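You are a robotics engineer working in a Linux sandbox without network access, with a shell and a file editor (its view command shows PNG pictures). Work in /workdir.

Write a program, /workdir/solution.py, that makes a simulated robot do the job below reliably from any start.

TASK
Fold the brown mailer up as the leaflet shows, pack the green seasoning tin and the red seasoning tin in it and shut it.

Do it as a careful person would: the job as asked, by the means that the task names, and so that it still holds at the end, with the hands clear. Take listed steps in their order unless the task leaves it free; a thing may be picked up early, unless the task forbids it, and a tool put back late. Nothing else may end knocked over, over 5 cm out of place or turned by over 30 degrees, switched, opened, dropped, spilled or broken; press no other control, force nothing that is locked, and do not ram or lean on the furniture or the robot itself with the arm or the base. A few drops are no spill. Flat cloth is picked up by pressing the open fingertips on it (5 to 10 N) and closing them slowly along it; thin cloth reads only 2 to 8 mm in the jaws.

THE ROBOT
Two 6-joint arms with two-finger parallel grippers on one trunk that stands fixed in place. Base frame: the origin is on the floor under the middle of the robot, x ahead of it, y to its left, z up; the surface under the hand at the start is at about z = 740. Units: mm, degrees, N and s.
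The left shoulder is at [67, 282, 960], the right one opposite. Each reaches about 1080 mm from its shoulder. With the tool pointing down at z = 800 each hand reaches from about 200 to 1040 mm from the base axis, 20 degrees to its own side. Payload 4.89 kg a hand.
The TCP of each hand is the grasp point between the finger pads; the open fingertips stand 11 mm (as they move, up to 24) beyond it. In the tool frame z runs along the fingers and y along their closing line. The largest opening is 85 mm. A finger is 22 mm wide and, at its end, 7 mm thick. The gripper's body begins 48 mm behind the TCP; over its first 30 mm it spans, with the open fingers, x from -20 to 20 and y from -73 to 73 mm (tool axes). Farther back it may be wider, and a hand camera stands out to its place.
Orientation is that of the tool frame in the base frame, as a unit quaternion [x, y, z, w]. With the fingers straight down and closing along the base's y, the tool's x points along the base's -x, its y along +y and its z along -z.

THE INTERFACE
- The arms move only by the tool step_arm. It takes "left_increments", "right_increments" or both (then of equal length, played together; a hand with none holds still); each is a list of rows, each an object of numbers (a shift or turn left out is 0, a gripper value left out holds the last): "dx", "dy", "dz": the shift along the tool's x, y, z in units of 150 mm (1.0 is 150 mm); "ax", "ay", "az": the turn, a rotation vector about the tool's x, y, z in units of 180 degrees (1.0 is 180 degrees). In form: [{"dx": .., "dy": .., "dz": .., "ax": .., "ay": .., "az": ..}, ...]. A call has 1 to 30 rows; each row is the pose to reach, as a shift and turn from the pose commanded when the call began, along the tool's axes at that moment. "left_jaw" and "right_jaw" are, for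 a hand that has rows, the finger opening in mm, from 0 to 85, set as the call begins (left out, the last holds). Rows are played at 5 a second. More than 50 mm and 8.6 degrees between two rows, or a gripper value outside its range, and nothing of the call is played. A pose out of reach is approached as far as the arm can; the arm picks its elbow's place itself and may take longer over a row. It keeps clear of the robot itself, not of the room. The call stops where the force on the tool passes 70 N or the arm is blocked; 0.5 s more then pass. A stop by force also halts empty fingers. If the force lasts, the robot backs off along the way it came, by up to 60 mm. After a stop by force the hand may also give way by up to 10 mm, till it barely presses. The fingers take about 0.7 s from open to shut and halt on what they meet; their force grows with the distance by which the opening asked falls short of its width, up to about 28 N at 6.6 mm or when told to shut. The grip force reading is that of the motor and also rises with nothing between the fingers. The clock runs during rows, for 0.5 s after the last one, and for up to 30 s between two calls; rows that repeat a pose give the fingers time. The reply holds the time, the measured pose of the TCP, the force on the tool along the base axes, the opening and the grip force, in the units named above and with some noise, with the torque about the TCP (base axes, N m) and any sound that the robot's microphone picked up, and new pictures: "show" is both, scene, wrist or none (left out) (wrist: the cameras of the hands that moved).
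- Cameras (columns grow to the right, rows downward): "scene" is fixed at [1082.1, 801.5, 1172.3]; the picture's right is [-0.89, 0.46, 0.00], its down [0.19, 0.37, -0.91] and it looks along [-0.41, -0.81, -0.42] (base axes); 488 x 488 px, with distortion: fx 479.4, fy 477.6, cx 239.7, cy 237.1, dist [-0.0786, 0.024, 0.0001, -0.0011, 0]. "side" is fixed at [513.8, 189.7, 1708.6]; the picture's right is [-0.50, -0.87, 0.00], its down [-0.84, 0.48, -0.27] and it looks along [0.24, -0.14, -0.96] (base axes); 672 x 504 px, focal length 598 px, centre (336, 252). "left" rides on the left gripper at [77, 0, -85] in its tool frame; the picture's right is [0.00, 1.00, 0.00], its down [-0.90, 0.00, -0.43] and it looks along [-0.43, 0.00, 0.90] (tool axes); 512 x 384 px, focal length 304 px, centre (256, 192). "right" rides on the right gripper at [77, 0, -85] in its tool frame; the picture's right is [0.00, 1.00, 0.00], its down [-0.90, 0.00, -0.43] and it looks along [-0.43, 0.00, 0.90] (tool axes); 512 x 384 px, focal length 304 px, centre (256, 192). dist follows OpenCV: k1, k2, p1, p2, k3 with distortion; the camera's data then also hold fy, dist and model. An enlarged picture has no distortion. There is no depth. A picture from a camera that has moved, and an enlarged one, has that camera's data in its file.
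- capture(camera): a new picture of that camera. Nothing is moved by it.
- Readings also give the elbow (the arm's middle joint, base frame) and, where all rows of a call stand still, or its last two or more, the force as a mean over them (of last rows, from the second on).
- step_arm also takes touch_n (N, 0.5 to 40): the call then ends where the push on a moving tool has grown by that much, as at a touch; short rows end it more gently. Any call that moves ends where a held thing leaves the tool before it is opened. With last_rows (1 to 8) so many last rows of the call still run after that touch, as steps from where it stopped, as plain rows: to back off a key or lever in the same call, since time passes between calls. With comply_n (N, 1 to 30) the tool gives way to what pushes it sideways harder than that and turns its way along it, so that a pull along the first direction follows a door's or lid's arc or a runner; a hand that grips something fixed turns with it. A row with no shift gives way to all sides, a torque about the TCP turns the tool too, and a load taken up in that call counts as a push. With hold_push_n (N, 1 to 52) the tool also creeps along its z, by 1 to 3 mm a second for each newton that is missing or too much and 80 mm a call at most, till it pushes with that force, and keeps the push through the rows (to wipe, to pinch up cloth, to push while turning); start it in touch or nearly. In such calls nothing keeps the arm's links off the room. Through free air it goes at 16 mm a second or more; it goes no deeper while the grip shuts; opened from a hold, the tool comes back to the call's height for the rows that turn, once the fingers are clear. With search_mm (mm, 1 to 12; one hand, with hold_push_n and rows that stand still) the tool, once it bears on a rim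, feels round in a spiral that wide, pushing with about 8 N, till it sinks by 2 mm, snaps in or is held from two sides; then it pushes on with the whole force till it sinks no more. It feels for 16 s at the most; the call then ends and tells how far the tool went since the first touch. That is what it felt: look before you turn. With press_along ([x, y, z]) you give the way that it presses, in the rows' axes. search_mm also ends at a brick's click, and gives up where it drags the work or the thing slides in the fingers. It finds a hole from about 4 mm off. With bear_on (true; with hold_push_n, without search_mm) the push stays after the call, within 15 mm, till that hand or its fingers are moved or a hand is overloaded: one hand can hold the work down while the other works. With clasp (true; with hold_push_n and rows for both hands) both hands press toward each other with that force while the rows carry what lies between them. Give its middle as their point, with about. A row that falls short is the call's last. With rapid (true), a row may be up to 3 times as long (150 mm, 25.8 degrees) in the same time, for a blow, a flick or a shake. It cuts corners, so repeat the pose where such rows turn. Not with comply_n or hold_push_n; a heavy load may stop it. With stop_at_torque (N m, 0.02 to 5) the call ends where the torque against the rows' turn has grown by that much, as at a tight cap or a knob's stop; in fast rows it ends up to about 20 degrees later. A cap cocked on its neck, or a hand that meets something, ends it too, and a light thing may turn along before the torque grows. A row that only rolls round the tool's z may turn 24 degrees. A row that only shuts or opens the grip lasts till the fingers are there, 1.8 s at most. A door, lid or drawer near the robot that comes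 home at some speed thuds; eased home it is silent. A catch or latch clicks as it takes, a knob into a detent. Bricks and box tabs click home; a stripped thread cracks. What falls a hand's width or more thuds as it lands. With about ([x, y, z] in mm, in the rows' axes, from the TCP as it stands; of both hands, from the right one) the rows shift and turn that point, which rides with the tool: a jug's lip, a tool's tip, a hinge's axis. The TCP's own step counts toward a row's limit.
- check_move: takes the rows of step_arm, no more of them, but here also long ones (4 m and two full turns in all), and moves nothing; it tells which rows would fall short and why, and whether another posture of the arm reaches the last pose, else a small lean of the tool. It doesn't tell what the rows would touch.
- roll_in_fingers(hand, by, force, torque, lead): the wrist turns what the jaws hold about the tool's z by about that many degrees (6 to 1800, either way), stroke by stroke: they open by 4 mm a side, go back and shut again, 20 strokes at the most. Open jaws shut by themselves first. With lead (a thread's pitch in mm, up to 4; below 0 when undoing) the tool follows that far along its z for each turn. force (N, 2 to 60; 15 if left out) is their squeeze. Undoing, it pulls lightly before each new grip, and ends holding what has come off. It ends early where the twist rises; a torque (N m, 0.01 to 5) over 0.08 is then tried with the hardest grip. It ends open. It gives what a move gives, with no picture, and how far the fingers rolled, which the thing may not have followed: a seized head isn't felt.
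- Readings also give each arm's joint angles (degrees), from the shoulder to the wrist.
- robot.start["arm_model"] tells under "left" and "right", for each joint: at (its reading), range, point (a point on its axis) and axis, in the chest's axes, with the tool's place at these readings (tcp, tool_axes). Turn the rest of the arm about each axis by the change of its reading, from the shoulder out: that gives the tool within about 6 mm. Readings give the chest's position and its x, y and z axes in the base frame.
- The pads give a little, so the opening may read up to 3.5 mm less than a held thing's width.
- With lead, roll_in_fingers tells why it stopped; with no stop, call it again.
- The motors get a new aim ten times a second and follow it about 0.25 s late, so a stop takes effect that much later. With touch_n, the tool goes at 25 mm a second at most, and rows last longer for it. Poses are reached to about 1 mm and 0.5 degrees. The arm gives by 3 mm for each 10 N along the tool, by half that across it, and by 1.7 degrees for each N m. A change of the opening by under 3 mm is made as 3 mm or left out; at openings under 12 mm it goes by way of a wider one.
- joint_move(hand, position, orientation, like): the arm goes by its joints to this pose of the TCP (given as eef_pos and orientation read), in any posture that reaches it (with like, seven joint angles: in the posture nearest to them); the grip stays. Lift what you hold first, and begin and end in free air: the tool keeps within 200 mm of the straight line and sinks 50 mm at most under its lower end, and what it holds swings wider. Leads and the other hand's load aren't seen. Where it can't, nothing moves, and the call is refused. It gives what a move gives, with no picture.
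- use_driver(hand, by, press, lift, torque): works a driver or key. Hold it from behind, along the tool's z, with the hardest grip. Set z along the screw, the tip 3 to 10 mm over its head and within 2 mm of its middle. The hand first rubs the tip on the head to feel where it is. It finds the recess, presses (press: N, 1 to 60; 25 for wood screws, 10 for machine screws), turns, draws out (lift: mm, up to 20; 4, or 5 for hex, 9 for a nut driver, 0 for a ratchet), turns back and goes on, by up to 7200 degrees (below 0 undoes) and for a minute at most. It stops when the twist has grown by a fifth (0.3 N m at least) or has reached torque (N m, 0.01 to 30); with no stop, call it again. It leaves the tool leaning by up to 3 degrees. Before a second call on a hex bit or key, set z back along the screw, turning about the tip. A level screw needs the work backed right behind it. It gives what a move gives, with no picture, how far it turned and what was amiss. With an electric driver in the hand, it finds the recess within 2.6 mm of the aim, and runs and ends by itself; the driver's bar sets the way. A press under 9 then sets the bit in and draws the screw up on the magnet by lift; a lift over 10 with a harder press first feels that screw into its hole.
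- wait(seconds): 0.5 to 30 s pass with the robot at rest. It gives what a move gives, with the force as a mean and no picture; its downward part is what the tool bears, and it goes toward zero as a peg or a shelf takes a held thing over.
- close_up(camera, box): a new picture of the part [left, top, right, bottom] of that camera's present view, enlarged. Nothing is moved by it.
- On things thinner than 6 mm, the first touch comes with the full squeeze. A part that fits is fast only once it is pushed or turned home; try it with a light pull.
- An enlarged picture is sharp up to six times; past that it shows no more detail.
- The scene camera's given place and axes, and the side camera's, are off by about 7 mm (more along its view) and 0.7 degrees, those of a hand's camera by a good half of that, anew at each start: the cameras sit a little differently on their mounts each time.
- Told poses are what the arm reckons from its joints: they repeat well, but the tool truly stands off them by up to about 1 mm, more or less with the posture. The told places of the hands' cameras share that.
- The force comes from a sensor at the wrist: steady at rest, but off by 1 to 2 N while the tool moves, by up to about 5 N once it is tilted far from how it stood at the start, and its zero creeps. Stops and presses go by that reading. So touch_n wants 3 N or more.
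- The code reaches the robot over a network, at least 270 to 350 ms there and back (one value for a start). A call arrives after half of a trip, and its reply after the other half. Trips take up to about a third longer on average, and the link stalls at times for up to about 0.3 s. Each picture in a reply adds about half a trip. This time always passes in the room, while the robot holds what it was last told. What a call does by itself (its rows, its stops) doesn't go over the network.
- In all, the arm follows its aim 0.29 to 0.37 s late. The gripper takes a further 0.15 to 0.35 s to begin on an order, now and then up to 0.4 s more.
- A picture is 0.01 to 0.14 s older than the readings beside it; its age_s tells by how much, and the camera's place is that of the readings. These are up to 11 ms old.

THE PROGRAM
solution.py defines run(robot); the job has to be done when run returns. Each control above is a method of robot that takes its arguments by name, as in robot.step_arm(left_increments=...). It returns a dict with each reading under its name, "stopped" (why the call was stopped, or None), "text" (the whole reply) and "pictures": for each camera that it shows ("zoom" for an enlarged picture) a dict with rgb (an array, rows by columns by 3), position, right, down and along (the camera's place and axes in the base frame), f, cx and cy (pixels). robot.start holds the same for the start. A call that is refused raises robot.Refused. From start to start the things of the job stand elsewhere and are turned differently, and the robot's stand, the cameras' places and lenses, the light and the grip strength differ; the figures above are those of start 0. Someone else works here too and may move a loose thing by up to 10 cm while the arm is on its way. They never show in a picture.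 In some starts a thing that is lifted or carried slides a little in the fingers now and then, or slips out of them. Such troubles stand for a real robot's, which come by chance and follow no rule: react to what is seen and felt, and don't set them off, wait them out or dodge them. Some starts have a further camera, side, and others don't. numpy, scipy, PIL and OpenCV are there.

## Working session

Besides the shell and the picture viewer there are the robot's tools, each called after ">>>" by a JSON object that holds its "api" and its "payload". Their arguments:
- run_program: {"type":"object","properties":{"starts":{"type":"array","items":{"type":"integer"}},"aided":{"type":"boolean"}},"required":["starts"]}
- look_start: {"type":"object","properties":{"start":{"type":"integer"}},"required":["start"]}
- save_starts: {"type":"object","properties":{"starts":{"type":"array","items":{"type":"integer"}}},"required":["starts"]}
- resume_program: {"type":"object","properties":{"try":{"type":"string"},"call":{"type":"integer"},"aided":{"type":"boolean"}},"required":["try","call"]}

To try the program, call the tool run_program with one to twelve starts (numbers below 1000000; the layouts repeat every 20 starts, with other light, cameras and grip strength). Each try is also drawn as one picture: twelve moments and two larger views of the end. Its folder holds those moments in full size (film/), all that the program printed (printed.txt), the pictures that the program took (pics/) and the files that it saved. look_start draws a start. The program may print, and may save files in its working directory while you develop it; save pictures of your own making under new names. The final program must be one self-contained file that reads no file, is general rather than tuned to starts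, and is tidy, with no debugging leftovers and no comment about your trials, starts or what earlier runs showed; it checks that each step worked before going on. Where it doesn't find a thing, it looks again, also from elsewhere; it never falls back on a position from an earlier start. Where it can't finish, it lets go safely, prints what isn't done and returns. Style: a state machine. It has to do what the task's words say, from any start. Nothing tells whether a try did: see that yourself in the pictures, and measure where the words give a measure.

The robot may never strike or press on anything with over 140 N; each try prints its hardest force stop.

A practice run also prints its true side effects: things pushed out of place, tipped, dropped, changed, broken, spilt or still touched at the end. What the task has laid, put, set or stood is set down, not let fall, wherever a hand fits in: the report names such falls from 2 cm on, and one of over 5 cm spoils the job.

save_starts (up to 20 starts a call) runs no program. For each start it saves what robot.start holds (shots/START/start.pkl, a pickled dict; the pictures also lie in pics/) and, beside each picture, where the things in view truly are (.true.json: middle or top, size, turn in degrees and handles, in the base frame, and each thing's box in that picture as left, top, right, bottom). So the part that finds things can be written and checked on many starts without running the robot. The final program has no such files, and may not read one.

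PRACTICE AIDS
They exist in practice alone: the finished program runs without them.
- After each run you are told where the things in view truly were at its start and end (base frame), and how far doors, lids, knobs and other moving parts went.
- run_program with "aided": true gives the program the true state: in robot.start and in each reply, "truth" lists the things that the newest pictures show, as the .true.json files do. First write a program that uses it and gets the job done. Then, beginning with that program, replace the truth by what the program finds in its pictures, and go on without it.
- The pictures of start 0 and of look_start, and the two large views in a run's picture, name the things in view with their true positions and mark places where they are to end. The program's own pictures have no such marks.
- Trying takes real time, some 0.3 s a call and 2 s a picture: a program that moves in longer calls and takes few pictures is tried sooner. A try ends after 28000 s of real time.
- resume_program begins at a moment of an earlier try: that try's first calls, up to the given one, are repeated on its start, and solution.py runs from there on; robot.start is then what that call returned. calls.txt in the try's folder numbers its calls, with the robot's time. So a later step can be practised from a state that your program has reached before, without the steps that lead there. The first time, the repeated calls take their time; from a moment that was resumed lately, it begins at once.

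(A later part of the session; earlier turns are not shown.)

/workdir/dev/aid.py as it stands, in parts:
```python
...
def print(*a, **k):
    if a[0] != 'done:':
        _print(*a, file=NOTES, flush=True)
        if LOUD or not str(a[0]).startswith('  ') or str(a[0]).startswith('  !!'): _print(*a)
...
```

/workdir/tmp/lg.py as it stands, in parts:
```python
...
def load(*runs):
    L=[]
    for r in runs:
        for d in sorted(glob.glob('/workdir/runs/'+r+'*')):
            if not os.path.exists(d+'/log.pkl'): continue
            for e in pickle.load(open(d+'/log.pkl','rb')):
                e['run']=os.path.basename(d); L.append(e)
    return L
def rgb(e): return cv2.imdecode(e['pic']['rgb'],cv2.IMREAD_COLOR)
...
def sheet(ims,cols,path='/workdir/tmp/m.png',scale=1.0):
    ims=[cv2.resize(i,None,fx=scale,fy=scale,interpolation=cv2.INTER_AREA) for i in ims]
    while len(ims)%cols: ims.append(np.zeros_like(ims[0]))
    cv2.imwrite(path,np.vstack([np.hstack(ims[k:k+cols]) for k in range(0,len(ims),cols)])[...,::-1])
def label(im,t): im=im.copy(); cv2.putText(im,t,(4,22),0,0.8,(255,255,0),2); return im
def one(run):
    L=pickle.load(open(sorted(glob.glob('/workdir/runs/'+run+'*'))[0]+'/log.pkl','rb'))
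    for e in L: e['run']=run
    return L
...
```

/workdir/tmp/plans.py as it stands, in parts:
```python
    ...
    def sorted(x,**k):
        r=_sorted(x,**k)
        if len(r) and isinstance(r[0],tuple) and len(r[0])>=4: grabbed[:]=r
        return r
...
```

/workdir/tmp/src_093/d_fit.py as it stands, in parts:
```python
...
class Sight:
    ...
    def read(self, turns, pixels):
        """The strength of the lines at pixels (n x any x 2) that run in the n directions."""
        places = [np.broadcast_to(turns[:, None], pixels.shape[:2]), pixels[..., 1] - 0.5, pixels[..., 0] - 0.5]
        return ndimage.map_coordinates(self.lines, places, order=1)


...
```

```bash
cd /workdir; cat src/g_look.py; cat mk.py; cat tmp/lg.py; ls dev | head -80; cat runs/093_start129/notes.txt; ls runs/093_start103
```

```text
# ---------------------------------------------------------------- looking

class Eyes:
    """Takes pictures with the hands' cameras and finds the things in them."""

    def __init__(self, rig):
        self.rig = rig
        self.mounts, self.grey = {}, {}
        self.figure = MailerFigure()
        self.fixes, self.doubt = np.zeros((2, 6)), np.tile(np.repeat((4.0, 0.45), 3), 2)
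        for hand in HANDS:
            picture = Picture(hand, rig.readings["pictures"][hand], rig.pose(hand), [])
            self.mounts[hand] = inverse(picture.tcp) @ picture.told
            self.grey[hand] = np.zeros(3)
            self.lens = picture.f, picture.centre

    def capture(self, hand):
        data = self.rig.call("capture", camera=hand)["pictures"][hand]
        picture = Picture(hand, data, self.rig.pose(hand), [self.rig.balls(arm) for arm in HANDS])
        picture.balance(self.grey[hand])
        picture.camera = picture.told @ nudge(self.fixes[HANDS.index(hand)])
        return picture

    def survey(self, views, blocks):
        """Pictures from high up, in directions (heading towards the hand's own side, tilt)."""
        pictures = []
        for hand in HANDS:
            self.rig.go_by(hand, max(1120 - self.rig.aim[hand][2, 3], 2) * Z)
        for hand in HANDS:
            side, own = self.rig.arms[hand].side, []
            for heading, tilt in views:
                ahead = vec(cos(heading), side * sin(heading), 0)
                pose = tool(vec(440, 310 * side, 1250) + 60 * ahead, ahead * sin(tilt) - Z * cos(tilt), -ahead, 85)
                self.rig.fly(hand, pose, blocks, jaw=85)
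                own.append(self.capture(hand))
            cast = neutral(own)
            self.grey[hand] = self.grey[hand] + cast
            for picture in own:
                picture.balance(cast)
            pictures += own
        return pictures

    def viewpoint(self, hand, points, wish, blocks, others, tried):
        """A new pose from which a camera sees most of some points, best from the direction `wish`, and its merit."""
        rig, mount = self.rig, self.mounts[hand]
        middle, poses = (points.min(0) + points.max(0) + points.mean(0)) / 3, []
        tilts = (-75, -60, -45, -28, -12, 0, 11, 22)
        for bearing, tilt, far in itertools.product(range(0, 360, 20), tilts, (250, 320, 390, 460)):
            aside = vec(cos(bearing), sin(bearing), 0)
            pose = tool((0, 0, 0), -aside * sin(tilt) - Z * cos(tilt), aside)
            poses.append(shift(middle - place(pose @ mount, far * unit((0, -0.17, 1)))) @ pose)
        poses = np.array(poses)
        joints, room = rig.arms[hand].solve(poses)
        good = (room > 12) & (rig.clearance(hand, joints, rig.opening(hand), blocks, others) > 30)
        if not good.any():
            return None, -np.inf
        poses, joints = poses[good], joints[good]
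        cameras = poses @ mount
        local = place(inverse(cameras), points)
        pixels = local[..., :2] / np.maximum(local[..., 2:], 1) * self.lens[0]
        seen = (abs(pixels) < self.lens[1] - 22).all(2)
        own = hand_balls(rig.opening(hand))[:12]
        for centres, radii in ((place(inverse(mount), own[:, :3])[None], own[:, 3]),
                               (place(inverse(cameras), others[0]), others[1])):
            rays = local / np.linalg.norm(local, axis=2, keepdims=True)
            ahead = rays @ np.swapaxes(centres, 1, 2)
            seen &= ~((ahead > 0) & ((centres ** 2).sum(2)[:, None] - ahead ** 2 < radii ** 2)).any(2)
        away = cameras[:, :3, 3] - middle
        far = np.linalg.norm(away, axis=1)
        merit = (1.4 * seen.mean(1) - 0.5 * np.linalg.norm(away / far[:, None] - unit(wish), axis=1) - far / 900
                 - abs(joints - rig.joints(hand)).max(1) / 1200)
        for eye in tried:
            merit -= 0.5 * np.exp(-(np.linalg.norm(cameras[:, :3, 3] - eye, axis=1) / 110) ** 2)
        return poses[merit.argmax()], merit.max()

    def look(self, hands, points, wish, blocks, tried, coming=None):
        """Take a picture of some points with the hand that gets the best view.

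        `tried` collects the camera's places, and `coming` holds the other arm's balls on the way that it's to take.
        """
        rig, views = self.rig, []
        for hand in hands:
            idle = other(hand)
            others = coming or rig.balls_at(idle, rig.aim[idle] if idle in rig.busy else rig.resting[idle])
            views.append((*self.viewpoint(hand, points, wish, blocks, others, tried), hand))
        pose, _, hand = max(views, key=lambda view: view[1])
        if pose is None:
            raise NoWay("no hand gets a view of the work")
        tried.append((pose @ self.mounts[hand])[:3, 3])
        rig.transfer(hand, pose, blocks)
        return self.capture(hand)

    def layout(self):
        """The table, the leaflet, the blank and the board. More pictures are taken until all are found."""
        pictures, blocks, missing = [], [], None
        for views in (((60, 15), (0, 22), (-55, 10)), ((-100, 0), (-25, 18), (30, 20), (100, 0))):
            pictures += self.survey(views, blocks)
            corner, sure = seek_table(Chart(pictures, TABLE, (650, 100), 900, 8))
            table = lying(corner)
            chart = Chart(pictures, TABLE + CARD, (650, 100), 950, 5, table)
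            (leaflet, clear), (blank, plain) = seek_leaflet(chart, table), seek_blank(chart)
            board, white = seek_board(Chart(pictures, TABLE + BOARD[2], (650, 100), 750, 5, table))
            scores = {"table": sure / 0.85, "leaflet": clear / 1.3, "blank": plain / 0.58, "board": white / 0.6}
            missing = [name for name, score in scores.items() if score < 1]
            if not missing:
                return table, lying(leaflet), blank, board
        raise Trouble("not found: " + ", ".join(missing))

    def mailer_fit(self, pictures, box, folds, loose=(), firm=()):
        names = self.figure.NAMES[1:]
        spreads = [15 if name in loose else 0.4 if name in firm or name not in folds else 2.5 for name in names]
        images = [np.log(cv2.GaussianBlur(picture.rgb, (0, 0), 0.7) + 20) for picture in pictures]
        return Fit([Sight(picture, image, 0.004) for picture, image in zip(pictures, images)], self.figure, box,
                   [folds.get(name, 0.0) for name in names], np.r_[8, 8, 0, 0, 0, 3, self.doubt, spreads])

    def calibrate(self, pictures, box):
        """Find how the cameras sit on their mounts from pictures of the flat blank. Returns the blank's pose."""
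        fit = self.mailer_fit(pictures, box, {})
        fit.spreads[18:] = 0
        values = fit.settle(fit.expected, (6, 5, 4, 3, 2, 1.5, 1.2, 1.2))
        if fit.quality(values, 800) < 0.5:
            raise Trouble("the pictures of the blank do not agree")
        self.fixes += values[6:18].reshape(2, 6)
        self.doubt = np.tile(np.repeat((0.6, 0.08), 3), 2)
        return fit.pose(values)

    def mailer(self, pictures, box, folds, outcomes, firm, doubt):
        """The mailer's pose, how plainly it is seen (1 is enough), and the folds that the outcomes leave open."""
        names = self.figure.NAMES[1:]
        loose = [name for name in names if any(name in outcome for outcome in outcomes)]
        joints = np.array([[{**folds, **outcome}.get(name, 0.0) for name in names] for outcome in outcomes or [{}]])
        fit = self.mailer_fit(pictures, box, folds, loose, firm)
        values = max((fit.settle(fit.locate(angles, doubt), (3, 2, 2)) for angles in joints), key=fit.merit)
        for index in map(names.index, loose):
            angles = np.arange(joints[:, index].min() - 24, joints[:, index].max() + 25, 2)
            values = fit.sweep(values, 18 + index, angles)
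        values = fit.settle(values, (2, 1.5, 1.2, 1.2))
        found = {name: values[18 + names.index(name)] for name in loose}
        return fit.pose(values), fit.quality(values, 100 * len(pictures)) / 0.56, found

    def board(self, picture, pose, doubt):
        """The board's pose, and how plainly it is seen."""
        fit = Fit([Sight(picture, brown(picture.colours), 0.04)], Slab(BOARD, 15), pose, [],
                  np.r_[8, 8, 0, 0, 0, 4, self.doubt])
        values = fit.settle(fit.locate([], doubt), (2, 1.5, 1.2))
        return fit.pose(values), fit.quality(values, 50) / 0.56

    def tin_fit(self, picture, colour, pose, spreads):
        picture.open = framed(np.ones_like(picture.open))
        sight = Sight(picture, tinted(colour)(picture.colours), 0.03)
        return Fit([sight], Slab(TIN, 12, LABEL), pose, [], np.r_[spreads, self.doubt])

    def tin(self, picture, colour, pose, doubt):
        """The pose of a tin that lies at about the height of a pose, and how plainly it is seen."""
        spot, score = seek_tin(Chart([picture], pose[2, 3] + TIN[2], pose[:3, 3], 200 + 60 * doubt, 2), colour)
        fit = self.tin_fit(picture, colour, lying(alike(spot, spot_of(pose)), pose[2, 3]), (5, 5, 0, 0, 0, 4))
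        values = fit.settle(fit.expected, (5, 4, 3, 2, 1.5, 1.2))
        return fit.pose(values), min(score / 0.4, fit.quality(values, 60) / 0.4)

    def held_tin(self, picture, colour):
        """The TCP's pose in the frame of the tin that it holds, which may have slid between the fingers."""
        fit = self.tin_fit(picture, colour, picture.tcp @ inverse(TIN_GRIP), (1, 8, 6, 12, 5, 1.5))
        slips = itertools.product([0], range(-18, 19, 6), (-8, 0), range(-24, 25, 12), (-10, 0, 10))
        values = max((fit.settle(np.r_[slip, np.zeros(13)], (6, 4, 3, 2)) for slip in slips), key=fit.merit)
        values = fit.settle(values, (2, 1.5, 1.5))
        return inverse(fit.pose(values)) @ picture.tcp, fit.quality(values, 60) / 0.4
#!/usr/bin/env python3
"""mk.py final | mk.py [truth] [last=N] [tries=N] [resume=RUN:CALL[:NSTATES],...] [extra dev files]"""
import sys,glob,pickle
a=sys.argv[1:]; o=dict(x.split('=') for x in a if '=' in x)
s=''.join(open(f).read() for f in sorted(glob.glob('/workdir/src/*.py')))
if 'final' not in a:
    r=None
    if 'resume' in o:
        r=[]
        for one in o['resume'].split(','):
            run,c,*last=one.split(':'); S=pickle.load(open(sorted(glob.glob('/workdir/runs/'+run+'*'))[0]+'/saved.pkl','rb')); k,d=pickle.loads(S[int(c)])
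            d.pop('margins',None); d['last']=k+int(last[0]) if last else 99; r.append(pickle.dumps((k,d)))
    s+='\nRESUME=%r\nLAST=%s\nTRIES=%s\nLOUD=%s\n'%(r,o.get('last',99),o.get('tries',6),o.get('loud',int('resume' in o)))+open('/workdir/dev/aid.py').read()
    if 'truth' in a: s+=open('/workdir/dev/truth_eyes.py').read()
    for f in a:
        if '=' not in f and f!='truth': s+=open('/workdir/dev/'+f+'.py').read()
open('/workdir/solution.py','w').write(s); exec(compile(s,'solution.py','exec'),{}); print(len(s.splitlines()),'lines')
import pickle,glob,sys,os
import numpy as np, cv2
_s=''.join(open(f).read() for f in sorted(glob.glob('/workdir/src/*.py')))
exec(compile(_s,'src','exec'),globals())
np.set_printoptions(precision=1, suppress=True, linewidth=200)
def load(*runs):
    L=[]
    for r in runs:
        for d in sorted(glob.glob('/workdir/runs/'+r+'*')):
            if not os.path.exists(d+'/log.pkl'): continue
            for e in pickle.load(open(d+'/log.pkl','rb')):
                e['run']=os.path.basename(d); L.append(e)
    return L
def rgb(e): return cv2.imdecode(e['pic']['rgb'],cv2.IMREAD_COLOR)
def pic(e):
    p=Picture(e['hand'],dict(e['pic'],rgb=rgb(e)),e['pose'],e['balls']); p.balance(e['grey']); return p
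def sheet(ims,cols,path='/workdir/tmp/m.png',scale=1.0):
    ims=[cv2.resize(i,None,fx=scale,fy=scale,interpolation=cv2.INTER_AREA) for i in ims]
    while len(ims)%cols: ims.append(np.zeros_like(ims[0]))
    cv2.imwrite(path,np.vstack([np.hstack(ims[k:k+cols]) for k in range(0,len(ims),cols)])[...,::-1])
def label(im,t): im=im.copy(); cv2.putText(im,t,(4,22),0,0.8,(255,255,0),2); return im
def one(run):
    L=pickle.load(open(sorted(glob.glob('/workdir/runs/'+run+'*'))[0]+'/log.pkl','rb'))
    for e in L: e['run']=run
    return L
def bare_eyes():
    class R: pass
    st=pickle.load(open('/workdir/shots/0/start.pkl','rb')); r=R(); r.start=st; return Eyes(Rig(r))
def epic(eyes,e):
    p=pic(e); p.camera=p.told@nudge(eyes.fixes[HANDS.index(e['hand'])]); return p
def overlay(fit,values,k=0,zoom=1):
    s=fit.sights[k]; im=cv2.resize(np.clip(s.picture.rgb*(150/np.percentile(s.picture.rgb,80)),0,255).astype(np.uint8),None,fx=zoom,fy=zoom,interpolation=cv2.INTER_CUBIC)
    part,flat,px,n,w=fit.outline(s,values,fit.figure.parts(values[18:])); f=s.read(s.turns(n),px[:,None])[:,0]; op=s.picture.sample(s.picture.open,px)>0.99
    for p,a,o in zip(px,f,op):
        if abs(p).max()<2000: cv2.circle(im,tuple(int(v) for v in (p*zoom-0.5)*8),8,(0,255,0) if a>0.4 else (255,0,0) if o else (90,90,255),-1,cv2.LINE_AA,3)
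    return im
def sh(folds): return ' '.join('%s=%.0f' % (n[:2] if isinstance(n, str) else ''.join(w[0] for w in n[0].split()) + '+-'[n[1] < 0], v) for n, v in folds.items())
_q=Fit.quality
def _quality(self,values,least):
    Eyes.last=self,values; return _q(self,values,least)
Fit.quality=_quality
a_geom.py
aid.py
b_arm.py
boot.py
c_mailer.py
col.py
e1.py
e10.py
e11.py
e12.py
e13.py
e14.py
e15.py
e16.py
e17.py
e18.py
e19.py
e2.py
e20.py
e21.py
e22.py
e23.py
e24.py
e25.py
e26.py
e27.py
e28.py
e29.py
e3.py
e30.py
e31.py
e32.py
e33.py
e34.py
e35.py
e36.py
e37.py
e38.py
e39.py
e4.py
e40.py
e41.py
e42.py
e43.py
e44.py
e45.py
e46.py
e47.py
e48.py
e49.py
e5.py
e50.py
e6.py
e60.py
e61.py
e62.py
e63.py
e7.py
e8.py
e9.py
exp.py
lib0.py
off.py
p1.py
p2.py
p3.py
p4.py
p5.py
s1.py
trace.py
truth_eyes.py
x_bot.py
    17 mailer q1.54  ERR [4.1 5.  0.3]
  park [850.  425.   -1.7] (425,200,-60)r-42 l-49 l-29 (625,225,-60)l-56 l-39 l-61 (575,300,-90)r+40 r+25 (550,200,-105)r+53 l-48 l-53 l+45 l-37
  #19 235s 385,716,-80 
  #23 281s 385,716,-80 
trouble (move the board aside): the left hand was stopped: stopped in row 9 (left hand): the force on the tool changed by as much as was asked; the commanded pose now lies on the row's line, as far along as the tool got
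    28 mailer q1.40  prior off 9 
  #32 330s 380,723,-80 
trouble (move the board aside): the left hand was stopped: stopped in row 9 (left hand): the force on the tool changed by as much as was asked; the commanded pose now lies on the row's line, as far along as the tool got
  #41 376s 380,723,-80 
trouble (move the board aside): the left hand was stopped: stopped in row 9 (left hand): the force on the tool changed by as much as was asked; the commanded pose now lies on the row's line, as far along as the tool got
  #49 415s 380,723,-80 
trouble (move the board aside): the left hand was stopped: stopped in row 9 (left hand): the force on the tool changed by as much as was asked; the commanded pose now lies on the row's line, as far along as the tool got
  #58 450s 380,723,-80 
trouble (move the board aside): the left hand was stopped: stopped in row 9 (left hand): the force on the tool changed by as much as was asked; the commanded pose now lies on the row's line, as far along as the tool got
  #66 481s 380,723,-80 
trouble (move the board aside): the left hand was stopped: stopped in row 9 (left hand): the force on the tool changed by as much as was asked; the commanded pose now lies on the row's line, as far along as the tool got
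NOT DONE: move the board aside; calibrate the cameras on the blank; crease the front wall; crease the tuck flap; fold the back wall up; fold the front wall up; fold the first back ear in; fold the first front ear in; stand the walls upright; lean the lid clear of the first side; crease the first side; roll the first side over; fold the second back ear in; fold the second front ear in; lean the lid clear of the second side; crease the second side; roll the second side over; fold one wing in; fold the other wing in; fold the tuck flap; pack the green tin; pack the red tin; shut the lid; put the board back
calls.txt
film
film.png
log.pkl
notes.txt
pics
printed.txt
saved.pkl
solution.py
```

```bash
cd /workdir; cat dev/aid.py; cat src/c_mailer.py; sed -n 1,181p src/d_eyes.py
```

```text
# ================= dev: truth eyes and logging
import pickle, time, os
np.set_printoptions(precision=1, suppress=True, linewidth=200)
TRUTH, LOG, CALLS, T0 = {}, [], [0], time.time()
FULL = {n: 'brown mailer ' + ({'front': 'front wall', 'back': 'back wall', 'lid': 'lid', 'tuck': 'tuck flap'}.get(n) or ('left ', 'right ')[n[1] > 0] + {'outer': 'outer wall', 'top': 'wall top', 'inner': 'inner wall', 'wing': 'lid wing'}.get(n[0], n[0])) for n in PANELS if n != 'floor'}
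def absorb(reply):
    if 'truth' in reply:
        TRUTH['fresh'] = reply['truth']
        for t in reply['truth']: TRUTH[t['name']] = t
def true_box(): t = TRUTH['brown mailer']; return lying((*t['centre'][:2], t['yaw']))
def true_folds(): return {n: TRUTH[f]['now'] for n, f in FULL.items() if f in TRUTH}
def short(folds): return ' '.join('%s=%.0f' % (n[:2] if isinstance(n, str) else ''.join(w[0] for w in n[0].split()) + '+-'[n[1] < 0], v) for n, v in folds.items() if abs(v) > 1.5)
_call = Rig.call
def call(self, control, **a):
    r = _call(self, control, **a); CALLS[0] += 1; absorb(r)
    if 'heard' in r['text']: print('   ', CALLS[0], [l for l in r['text'].splitlines() if l.startswith('heard')])
    if r.get('stopped') and 'touch_n' not in a and ('left the tool' not in r['stopped'] or any(len(v) for v in self.load.values())) or 'out of reach' in r['text']: print('  !!', CALLS[0], (r.get('stopped') or 'out of reach')[:70])
    return r
Rig.call = call
_capture = Eyes.capture
def capture(self, hand):
    p = _capture(self, hand)
    p.entry = dict(call=CALLS[0], hand=hand, pic=self.rig.readings['pictures'][hand], pose=p.tcp, balls=[self.rig.balls(h) for h in HANDS], grey=self.grey[hand], truth=TRUTH.get('fresh'), what='survey')
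    LOG.append(p.entry); return p
Eyes.capture = capture
def dump(job):
    for e in LOG:
        if e['pic']['rgb'].ndim == 3: e['pic'] = dict(e['pic'], rgb=cv2.imencode('.png', e['pic']['rgb'])[1].ravel())
    pickle.dump(LOG, open('log.pkl', 'wb'))
def peek(rig):
    try: rig.call('capture', camera='side')
    except Trouble: rig.call('capture', camera='scene')
if RESUME: Eyes.__init__ = lambda self, rig: self.__dict__.update(rig=rig, figure=MailerFigure())
KEEP = ('table', 'box', 'board', 'home', 'parking', 'stations', 'folds', 'locked', 'tins', 'slots', 'holding', 'held', 'carried', 'outcomes', 'firm', 'stage', 'beds')
SAVED, TOLD = {}, {}
_print = print
def print(*a, **k):
    if a[0] != 'done:':
        _print(*a, file=NOTES, flush=True)
        if LOUD or not str(a[0]).startswith('  ') or str(a[0]).startswith('  !!'): _print(*a)
NOTES = open('notes.txt', 'w') if __name__ != 'builtins' else None
def run(robot):
    global RESUME, LAST
    absorb(robot.start); first = 0
    if RESUME:
        RESUME = min(RESUME, key=lambda r: sum(np.linalg.norm(pickle.loads(r)[1]['aim'][h][:3, 3] - robot.start[h + '_eef_pos']) for h in HANDS) + abs(pickle.loads(r)[1].get('clock', robot.start['clock']) - robot.start['clock'])); LAST = min(LAST, pickle.loads(RESUME)[1]['last'])
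    if RESUME and 'arm_model' not in robot.start: robot.start['arm_model'] = pickle.loads(RESUME)[1]['arm_model']
    job = Job(robot)
    if RESUME:
        first, d = pickle.loads(RESUME)
        for k in KEEP: setattr(job, k, d.get(k, getattr(job, k)))
        job.eyes.__dict__.update(d['eyes']); job.planner = Planner(job.rig, job.table, d['leaflet']); job.planner.leaflet = d['leaflet']; job.planner.margins = d.get('margins', {}); job.rig.aim = d['aim']; job.rig.table = job.table; CALLS[0] = d['calls']; TRUTH.update(d['truth'])
        if job.holding: job.rig.busy.add(job.holding[1])
    def wrapped(k, action):
        def go():
            if k: SAVED[CALLS[0]] = pickle.dumps((k, dict({n: getattr(job, n) for n in KEEP}, eyes={n: v for n, v in job.eyes.__dict__.items() if n not in ('rig', 'figure') and not callable(v)}, leaflet=job.planner.leaflet, aim=job.rig.aim, calls=CALLS[0], truth=TRUTH, clock=job.rig.readings['clock'])))
            start = CALLS[0]
            try: action()
            finally:
                if k == 0 and job.stations:
                    print('  park', job.parking, ' '.join('%s%s%s%d' % ('' if i and (v[0] == list(job.stations.values())[::-1][i - 1][0]).all() else '(%d,%d,%d)' % tuple(v[0]), v[1][0], '+-'[v[2] < 0], v[3]) for i, v in enumerate(list(job.stations.values())[::-1])))
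                if job.box is not None: print('  #%d %ds' % (CALLS[0], time.time() - T0), '%d,%d,%d' % tuple(spot_of(job.box)), short({n: v for n, v in job.folds.items() if abs(v - TOLD.get(n, 0)) > 2.5})); TOLD.update(job.folds)
                pickle.dump(SAVED, open('saved.pkl', 'wb'))
        return go
    job.states = [(n, wrapped(k, a)) for k, (n, a) in enumerate(job.states)][first:LAST]
    job.TRIES = TRIES
    if LAST < 99 or TRIES < 4: job.give_up = lambda state: print('NOT DONE'); job.clear_hands = lambda: None
    try: job.run()
    except Exception:
        import traceback; print('  ' + traceback.format_exc()); print('CRASH', traceback.format_exc().splitlines()[-1][:90])
    finally: dump(job)
_planner = Planner.__init__
def planner(self, arms, table, leaflet): _planner(self, arms, table, leaflet); self.leaflet = leaflet
Planner.__init__ = planner

def watch(name):
    inner = getattr(Eyes, name)
    def outer(self, picture, *a):
        r = inner(self, picture, *a)
        try: tell(self, picture, a, r)
        except Exception as error: print('    log error', repr(error))
        return r
    def tell(self, picture, a, r):
        picture, *earlier = picture if isinstance(picture, list) else [picture]
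        e = picture.entry
        e.setdefault('seen', []).append(dict(name=name, earlier=[p.entry['call'] for p in earlier], args=pickle.loads(pickle.dumps(a)), result=r, fixes=self.fixes.copy(), doubt=self.doubt.copy())); e['what'] = name
        fresh = {t['name']: t for t in e['truth'] or []}; note = ''
        if name == 'mailer':
            note = ' prior off %.0f ' % offset(a[0], r[0]) * int(offset(a[0], r[0]) > 7) + ' '.join('%s(%s)' % (short({n: v}) or short({n: 9})[:-1] + '0', '%.0f' % fresh[FULL[n]]['now'] if FULL[n] in fresh else '') for n, v in r[2].items())
            if 'brown mailer' in fresh:
                d = spot_of(inverse(true_box()) @ r[0]); e['err'] = d
                if np.linalg.norm(d * (1, 1, 1.5)) > 4.5: note += ' ERR %s' % d
        elif name == 'held_tin':
            D = TIN_GRIP @ inverse(r[0]); note = str(np.r_[D[:3, 3], Rotation.from_matrix(D[:3, :3]).as_rotvec(degrees=True)])
        else:
            c = [np.linalg.norm(t['centre'][:2] - r[0][:2, 3]) for t in e['truth'] or [] if t['name'] == ('prep board' if name == 'board' else 'seasoning tin')]
            if c and min(c) > 8: note = 'ERR %.0f' % min(c)
        if note or r[1] < 1: print('    %d %s q%.2f' % (e['call'], name + '2' * len(earlier), r[1]), note)
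    setattr(Eyes, name, outer)
for _name in ('mailer', 'board', 'tin', 'held_tin'): watch(_name)


# ---------------------------------------------------------------- the things

CARD = 3.0
TIN = vec(54, 94, 18)
LABEL = (40, 78)
BOARD = vec(120, 190, 7)
TABLE_DEPTH = 770.0


def mirrored(half):
    """A symmetric outline from its right half."""
    return half + [(-x, y) for x, y in reversed(half)]


def rounded(width, length, radius):
    """The outline of a rectangle with round corners."""
    return [(np.sign(cos(a + 45)) * (width / 2 - radius) + radius * cos(a + b),
             np.sign(sin(a + 45)) * (length / 2 - radius) + radius * sin(a + b))
            for a in (0, 90, 180, 270) for b in (0, 30, 60, 90)]


def blank_panels():
    """name: (parent, a point on the crease, the way out from it, outline), as the blank lies flat.

    The mailer's frame has x to the right, y towards the lid and its origin on the table under the floor's middle.
    Side 1 is the right one and side -1 the left one.
    """
    panels = {
        "floor": (None, (0, 0), Y, mirrored([(93.3, -54), (93.3, 54)])),
        "front": ("floor", (0, -54), -Y, mirrored([(0.1, -107), (7, -110), (10, -117), (90, -117), (90, -54)])),
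        "back": ("floor", (0, 54), Y, mirrored([(90, 54), (90, 117)])),
        "lid": ("back", (0, 117), Y, mirrored([(82.3, 117), (82.3, 221.5)])),
        "tuck": ("lid", (0, 221.5), Y, mirrored([(77, 221.5), (77, 257.5), (74.3, 267.5), (67, 274.8), (57, 277.5)])),
    }
    ear = [(90, 57), (135, 57), (139.5, 61), (139.5, 98.5), (115, 113), (90, 115)]
    inner = [(163.2, 51.3), (223.5, 48.5), (223.5, 38), (226, 37), (226, 20), (223.5, 19)]
    wing = [(82.3, 118.5), (94.3, 122), (104.3, 128.3), (114.3, 137), (124.3, 149), (135.4, 162), (135.4, 195),
            (82.3, 213.5)]
    for side in (-1, 1):
        for name, parent, crease, outline in (
                ("front ear", "front", 90, [(x, -y) for x, y in ear]),
                ("back ear", "back", 90, ear),
                ("outer", "floor", 93.3, [(93.3, 55.5), (156.3, 55.5), (156.3, -55.5), (93.3, -55.5)]),
                ("top", ("outer", side), 156.3, [(156.3, 51.3), (163.2, 51.3), (163.2, -51.3), (156.3, -51.3)]),
                ("inner", ("top", side), 163.2, inner + [(x, -y) for x, y in reversed(inner)]),
                ("wing", "lid", 82.3, wing)):
            panels[name, side] = (parent, (side * crease, 0), side * X, [(side * x, y) for x, y in outline])
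    return panels


PANELS = blank_panels()


def panel_poses(folds):
    """Where each panel has gone from its flat place, for these fold angles."""
    poses = {}
    for name, (parent, crease, out, _) in PANELS.items():
        fold = turn(np.cross(out, Z), folds.get(name, 0.0), (*crease, CARD / 2))
        poses[name] = poses[parent] @ fold if parent else np.eye(4)
    return poses


def panel_blocks(pose, folds):
    """The mailer as obstacles."""
    return [block(pose @ panel, (*np.min(PANELS[name][3], 0), 0), (*np.max(PANELS[name][3], 0), CARD))
            for name, panel in panel_poses(folds).items()]


def inland(table, points):
    """How far points lie inside the table's edges.

    The table's frame has its origin at the front right corner, x along the front edge and y towards the wall.
    """
    local = place(inverse(table), points)
    return np.minimum(np.minimum(-local[..., 0], local[..., 1]), TABLE_DEPTH - local[..., 1])


def room_blocks(table, leaflet):
    """The wall, its shelf and the leaflet as obstacles."""
    return [block(table, (-2000, TABLE_DEPTH, -700), (800, TABLE_DEPTH + 300, 1500)),
            block(table, (-2000, TABLE_DEPTH - 260, 530), (100, TABLE_DEPTH, 1000)),
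            block(leaflet @ turn(X, -27), (-210, 0, 0), (210, 20, 297)),
            block(leaflet, (-210, 50, 0), (210, 195, 110))]


# ---------------------------------------------------------------- pictures

def framed(mask):
    return np.pad(mask[3:-3, 3:-3], 3)


class Picture:
    """A picture of a hand's camera in log colours, with the robot masked out."""

    def __init__(self, hand, data, tcp, balls):
        self.hand, self.tcp = hand, tcp
        self.f, self.centre = data["f"], vec(data["cx"], data["cy"])
        self.told = shift(data["position"])
        self.told[:3, :3] = np.column_stack([data["right"], data["down"], data["along"]])
        self.camera = self.told
        self.rgb = data["rgb"].astype(np.float32)
        self.colours = np.log(cv2.GaussianBlur(self.rgb, (0, 0), 0.7) + 4)
        height, width = self.rgb.shape[:2]
        rays = np.dstack([(np.mgrid[:height:4, :width:4][::-1].transpose(1, 2, 0) + 2 - self.centre) / self.f,
                          np.ones((height // 4, width // 4))])
        rays /= np.linalg.norm(rays, axis=2, keepdims=True)
        off = np.full(rays.shape[:2], np.inf)
        for centres, radii in balls:
            centres = place(inverse(self.told), centres)
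            seen = np.linalg.norm(centres, axis=1) > radii + 45
            ahead = np.maximum(rays @ centres[seen].T, 0)
            off = np.minimum(off, (np.sqrt((centres[seen] ** 2).sum(1) - ahead ** 2) - radii[seen]).min(2))
        self.off_robot = np.repeat(np.repeat(off, 4, 0), 4, 1)
        self.clear = framed((self.off_robot > 0) & (self.colours.max(2) > np.log(34)))
        self.open = self.clear

    def balance(self, grey):
        """Take the camera's colour cast out, and find where neither the robot nor its rim is seen."""
        self.colours = self.colours - grey
        dull = (brown(self.colours) < 0) | (self.colours.max(2) < np.log(30))
        robot = ndimage.binary_opening((self.off_robot < 22) & dull, iterations=2) | (self.off_robot < -8)
        self.open = framed(~ndimage.binary_dilation(robot, iterations=5))

    def pixels(self, points, camera=None):
        local = place(inverse(self.camera if camera is None else camera), points)
        return local[..., :2] / np.maximum(local[..., 2:], 1e-3) * self.f + self.centre

    def sample(self, image, pixels):
        """The values of an image at pixels (any shape x 2); zero outside."""
        flat = np.clip(pixels.reshape(-1, 2) - 0.5, -9, 9999).astype(np.float32)
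        rows = np.resize(flat, (len(flat) // 1000 + 1, 1000, 2))
        values = cv2.remap(image.astype(np.float32), rows, None, cv2.INTER_LINEAR)
        return values.reshape(-1, *image.shape[2:])[:len(flat)].reshape(pixels.shape[:-1] + image.shape[2:])


def neutral(pictures):
    """The log colour of something grey in these pictures of one camera."""
    logs = np.vstack([p.colours[p.clear & (p.colours.min(2) > np.log(50))][::7] for p in pictures])
    warmth = logs[:, 0] - logs[:, 2]
    low, high = np.percentile(warmth, (1.5, 5))
    grey = np.median(logs[(warmth >= low) & (warmth <= high)] - logs[(warmth >= low) & (warmth <= high), 1:2], axis=0)
    return grey


class Chart:
    """What some pictures show at one height, seen from above."""

    def __init__(self, pictures, height, middle, reach, cell, table=None):
        self.cell, self.origin = cell, np.asarray(middle[:2], float) - reach
        count = int(2 * reach / cell) + 1
        grid = np.dstack([np.mgrid[:count, :count][::-1].transpose(1, 2, 0) * cell + self.origin,
                          np.full((count, count), height)])
        self.inland = np.full((count, count), np.inf) if table is None else inland(table, grid)
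        self.layers = []
        for picture in pictures:
            pixels = picture.pixels(grid)
            seen = (picture.sample(picture.clear, pixels) > 0.99) & (self.inland > 5)
            self.layers.append((picture.sample(picture.colours, pixels), seen))

    def mean(self, feature):
        """A feature of the colours, averaged over the pictures; zero where nothing was seen."""
        total = sum(feature(colours, seen) * seen for colours, seen in self.layers)
        return (total / np.maximum(sum(seen for _, seen in self.layers), 1)).astype(np.float32)

    def mask(self, outlines, reach):
        """A stencil for some outlines, with their origin in its middle."""
        half = int(reach / self.cell)
        stencil = np.zeros((2 * half + 1, 2 * half + 1), np.uint8)
        for outline in outlines:
            cv2.fillPoly(stencil, [np.round((np.array(outline) / self.cell + half) * 16).astype(np.int32)], 1, shift=4)
        return stencil

    def seek(self, terms, yaws, inset=0.0):
        """The spot at which stencils agree best with their features, and the score there."""
        spot, _ = self.scan(terms, yaws, inset)
        return self.scan(terms, spot[2] + np.arange(-4, 5), inset)

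    def scan(self, terms, yaws, inset):
        best = (-np.inf, None)
        for yaw in yaws:
            score = 0
            for feature, stencil in terms:
                middle = (len(stencil) - 1) / 2
                turned = cv2.warpAffine(stencil.astype(np.float32), cv2.getRotationMatrix2D((middle, middle), -yaw, 1),
                                        stencil.shape)
                score = score + cv2.filter2D(feature, -1, turned, borderType=cv2.BORDER_CONSTANT)
            _, top, _, cell = cv2.minMaxLoc(np.where(self.inland > inset, score, -9))
            if top > best[0]:
                best = (top, vec(*(self.origin + vec(*cell) * self.cell), yaw))
        return best[1], best[0]


def warmth(colours):
    return colours[..., 0] - colours[..., 2]


def brown(colours, seen=None):
    """From -1 for white and grey things to 1 for wood and card."""
    return np.clip((warmth(colours) - 0.33) / 0.1, -1, 1)


def paler(colours, seen):
    """Card is a paler brown than the wood around it."""
    wooden = (seen & (brown(colours) > 0)).astype(np.float32)
    around = cv2.GaussianBlur(warmth(colours) * wooden, (0, 0), 12) / (cv2.GaussianBlur(wooden, (0, 0), 12) + 1e-3)
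    return np.clip((around - warmth(colours)) / 0.1, -1, 1) * wooden


def tinted(colour):
    """The feature that tells a tin's rim of this colour."""
    def feature(colours, seen=None):
        red, green, blue = colours[..., 0], colours[..., 1], colours[..., 2]
        redness = red - green - 0.45 * abs(green - blue) - 0.2
        amount = redness if colour == "red" else green - np.maximum(red, blue)
        return np.clip(amount / 0.25, 0, 1) * (colours.max(-1) > np.log(24))
    return feature


def rim(stencil, cells):
    """The band just inside a stencil's edge and the one just outside, each with a sum of one."""
    inside = (ndimage.distance_transform_edt(stencil) <= cells) & (stencil > 0)
    outside = (ndimage.distance_transform_edt(1 - stencil) <= cells) & (stencil == 0)
    return inside / inside.sum(), outside / outside.sum()


def seek_table(chart):
    stencil = chart.mask([[(0, 0), (-2000, 0), (-2000, TABLE_DEPTH), (0, TABLE_DEPTH)]], 960)
    near = np.hypot(*np.mgrid[:len(stencil), :len(stencil)] - len(stencil) // 2) < len(stencil) // 2
    inside, outside = rim(stencil, 50 / chart.cell)
    surely = np.min([np.where(seen, brown(colours), 2) for colours, seen in chart.layers], axis=0)
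    terms = [(np.where(surely > 1, 0, surely).astype(np.float32), (inside - outside) * near)]
    return chart.seek(terms, np.arange(-156, -23, 6))


def seek_blank(chart):
    stencil = chart.mask([panel[3] for panel in PANELS.values()], 320)
    inside, outside = rim(stencil, 22 / chart.cell)
    terms = [(chart.mean(paler), inside - outside), (np.minimum(chart.mean(brown), 0), stencil / stencil.sum())]
    return chart.seek(terms, np.arange(0, 360, 5), inset=60)


def seek_board(chart):
    stencil = chart.mask([rounded(*BOARD[:2], 15)], 150)
    inside, outside = rim(stencil, 12 / chart.cell)
    terms = [(chart.mean(brown), outside - inside)]
    return chart.seek(terms, np.arange(0, 180, 6))


def seek_tin(chart, colour):
    inside, outside = rim(chart.mask([rounded(*TIN[:2], 12)], 80), 7 / chart.cell)
    return chart.seek([(chart.mean(tinted(colour)), inside - 0.7 * outside)], np.arange(0, 180, 6))


def seek_leaflet(chart, table):
    """The leaflet is where no picture shows the table top, with bare wood before and beside it."""
    top, known = False, False
    for colours, seen in chart.layers:
        parts, _ = ndimage.label(seen & (brown(colours) > 0))
        top = top | ((parts > 0) & (np.bincount(parts.ravel())[parts] * chart.cell ** 2 > 20000))
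        known = known | seen
    foot = chart.mask([[(-205, 3), (205, 3), (205, 60), (-205, 60)]], 280)
    around = chart.mask([mirrored([(250, -40), (250, 30), (215, 30), (215, -3)])], 280)
    terms = [(((2.0 * top - 1) * known).astype(np.float32), around / around.sum() - foot / foot.sum())]
    return chart.seek(terms, spot_of(table)[2] + np.arange(-44, 45, 4), inset=150)
```

```bash
cd /workdir; cat > tmp/a1.py <<'E'
exec(open('/workdir/tmp/lg.py').read())
L=one('093_start129')
print(L[0].keys())
for e in L:
    t=e.get('truth')
    s=''
    if t:
        for it in t:
            if 'tin' in it['name'] or 'board' in it['name']:
                s+=' | %s %s %s'%(it['name'],it.get('middle',it.get('top')),it.get('turn'))
    print(e.get('call'),e.get('hand'),e.get('kind'),s)
E
python3 tmp/a1.py | head -60; sed -n 1,35p runs/093_start129/calls.txt
```

```text
dict_keys(['call', 'hand', 'pic', 'pose', 'balls', 'grey', 'truth', 'what', 'run'])
4 left None  | seasoning tin None None | seasoning tin None None
6 left None  | seasoning tin None None | seasoning tin None None
8 left None  | seasoning tin None None | seasoning tin None None
10 right None  | seasoning tin None None | seasoning tin None None
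12 right None  | seasoning tin None None | seasoning tin None None
14 right None  | seasoning tin None None | seasoning tin None None
17 left None  | seasoning tin None None | seasoning tin None None
19 left None  | seasoning tin None None | seasoning tin None None | prep board None None
22 left None  | seasoning tin None None | seasoning tin None None | prep board None None
28 left None  | seasoning tin None None | seasoning tin None None
31 left None  | seasoning tin None None | seasoning tin None None | prep board None None
37 left None  | seasoning tin None None | seasoning tin None None
40 left None  | seasoning tin None None | seasoning tin None None | prep board None None
45 left None  | seasoning tin None None | seasoning tin None None
48 left None  | seasoning tin None None | seasoning tin None None | prep board None None
54 left None  | seasoning tin None None | seasoning tin None None
57 left None  | seasoning tin None None | seasoning tin None None | prep board None None
62 left None  | seasoning tin None None | seasoning tin None None
65 left None  | seasoning tin None None | seasoning tin None None | prep board None None
71 left None  | seasoning tin None None | seasoning tin None None
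1 1.5 s step_arm
2 3.3 s step_arm
3 9.5 s step_arm
4 10.0 s capture
5 13.4 s step_arm
6 13.8 s capture
7 17.1 s step_arm
8 17.4 s capture
9 22.1 s step_arm
10 22.4 s capture
11 25.9 s step_arm
12 26.2 s capture
13 29.4 s step_arm
14 29.8 s capture
15 36.5 s step_arm
16 41.3 s step_arm
17 41.6 s capture
18 48.3 s step_arm
19 48.6 s capture
20 83.0 s step_arm
21 84.4 s step_arm
22 84.8 s capture
23 91.2 s step_arm
24 93.7 s step_arm
25 95.9 s step_arm
26 101.0 s step_arm
27 102.4 s step_arm
28 102.8 s capture
29 109.4 s step_arm
30 110.8 s step_arm
31 111.2 s capture
32 117.8 s step_arm
33 120.2 s step_arm
34 122.2 s step_arm
35 127.3 s step_arm
```

```bash
cd /workdir; cat > tmp/a1.py <<'E'
exec(open('/workdir/tmp/lg.py').read())
L=one('093_start129')
for e in L[:12]:
    t=e.get('truth')
    s=''
    for it in t:
        if 'tin' in it['name'] or 'board' in it['name']:
            s+=' | %s %s %s'%(it['name'][-5:],it.get('centre'),it.get('yaw'))
    print(e.get('call'),e.get('hand'),s)
sheet([label(rgb(e),str(e['call'])) for e in L if e['call'] in (19,22,31,40)],2)
E
python3 tmp/a1.py | head -60
# have things been moved by "someone" in earlier aided logs?
cat > tmp/a2.py <<'E'
import pickle,glob,os,sys,numpy as np
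for d in sorted(glob.glob('/workdir/runs/0[6-9]*')):
    if not os.path.exists(d+'/log.pkl'): continue
    L=pickle.load(open(d+'/log.pkl','rb'))
    last={}; out=[]
    for e in L:
        T=e.get('truth') or []
        tins=[t for t in T if t['name']=='seasoning tin']; b=[t for t in T if t['name']=='prep board']
        if len(tins)==2 and e['call']<60:
            dd=np.linalg.norm(np.subtract(tins[0]['centre'],tins[1]['centre'])[:2])
            if abs(dd-100)>8: out.append((e['call'],round(dd)))
    if out: print(os.path.basename(d),out[:4])
E
python3 tmp/a2.py
```

```text
4 left  | g tin [390.0, 391.0, 756.0] 178.0 | g tin [387.0, 291.0, 756.0] 178.0
6 left  | g tin [390.0, 391.0, 756.0] 178.0 | g tin [387.0, 291.0, 756.0] 178.0
8 left  | g tin [390.0, 391.0, 756.0] 178.0 | g tin [387.0, 291.0, 756.0] 178.0
10 right  | g tin [390.0, 391.0, 756.0] 178.0 | g tin [387.0, 291.0, 756.0] 178.0
12 right  | g tin [390.0, 391.0, 756.0] 178.0 | g tin [387.0, 291.0, 756.0] 178.0
14 right  | g tin [390.0, 391.0, 756.0] 178.0 | g tin [387.0, 291.0, 756.0] 178.0
17 left  | g tin [390.0, 391.0, 756.0] 178.0 | g tin [387.0, 291.0, 756.0] 178.0
19 left  | g tin [390.0, 391.0, 756.0] 178.0 | g tin [387.0, 291.0, 756.0] 178.0 | board [388.0, 341.0, 743.0] 178.0
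22 left  | g tin [390.0, 391.0, 756.0] 178.0 | g tin [387.0, 291.0, 756.0] 178.0 | board [388.0, 341.0, 743.0] 178.0
28 left  | g tin [390.0, 391.0, 756.0] 178.0 | g tin [388.0, 321.0, 756.0] 180.0
31 left  | g tin [390.0, 391.0, 756.0] 178.0 | g tin [388.0, 321.0, 756.0] 180.0 | board [388.0, 341.0, 743.0] 178.0
37 left  | g tin [390.0, 391.0, 756.0] 178.0 | g tin [387.0, 321.0, 756.0] 180.0
093_start129 [(28, 70), (31, 70), (37, 70), (40, 70)]
```

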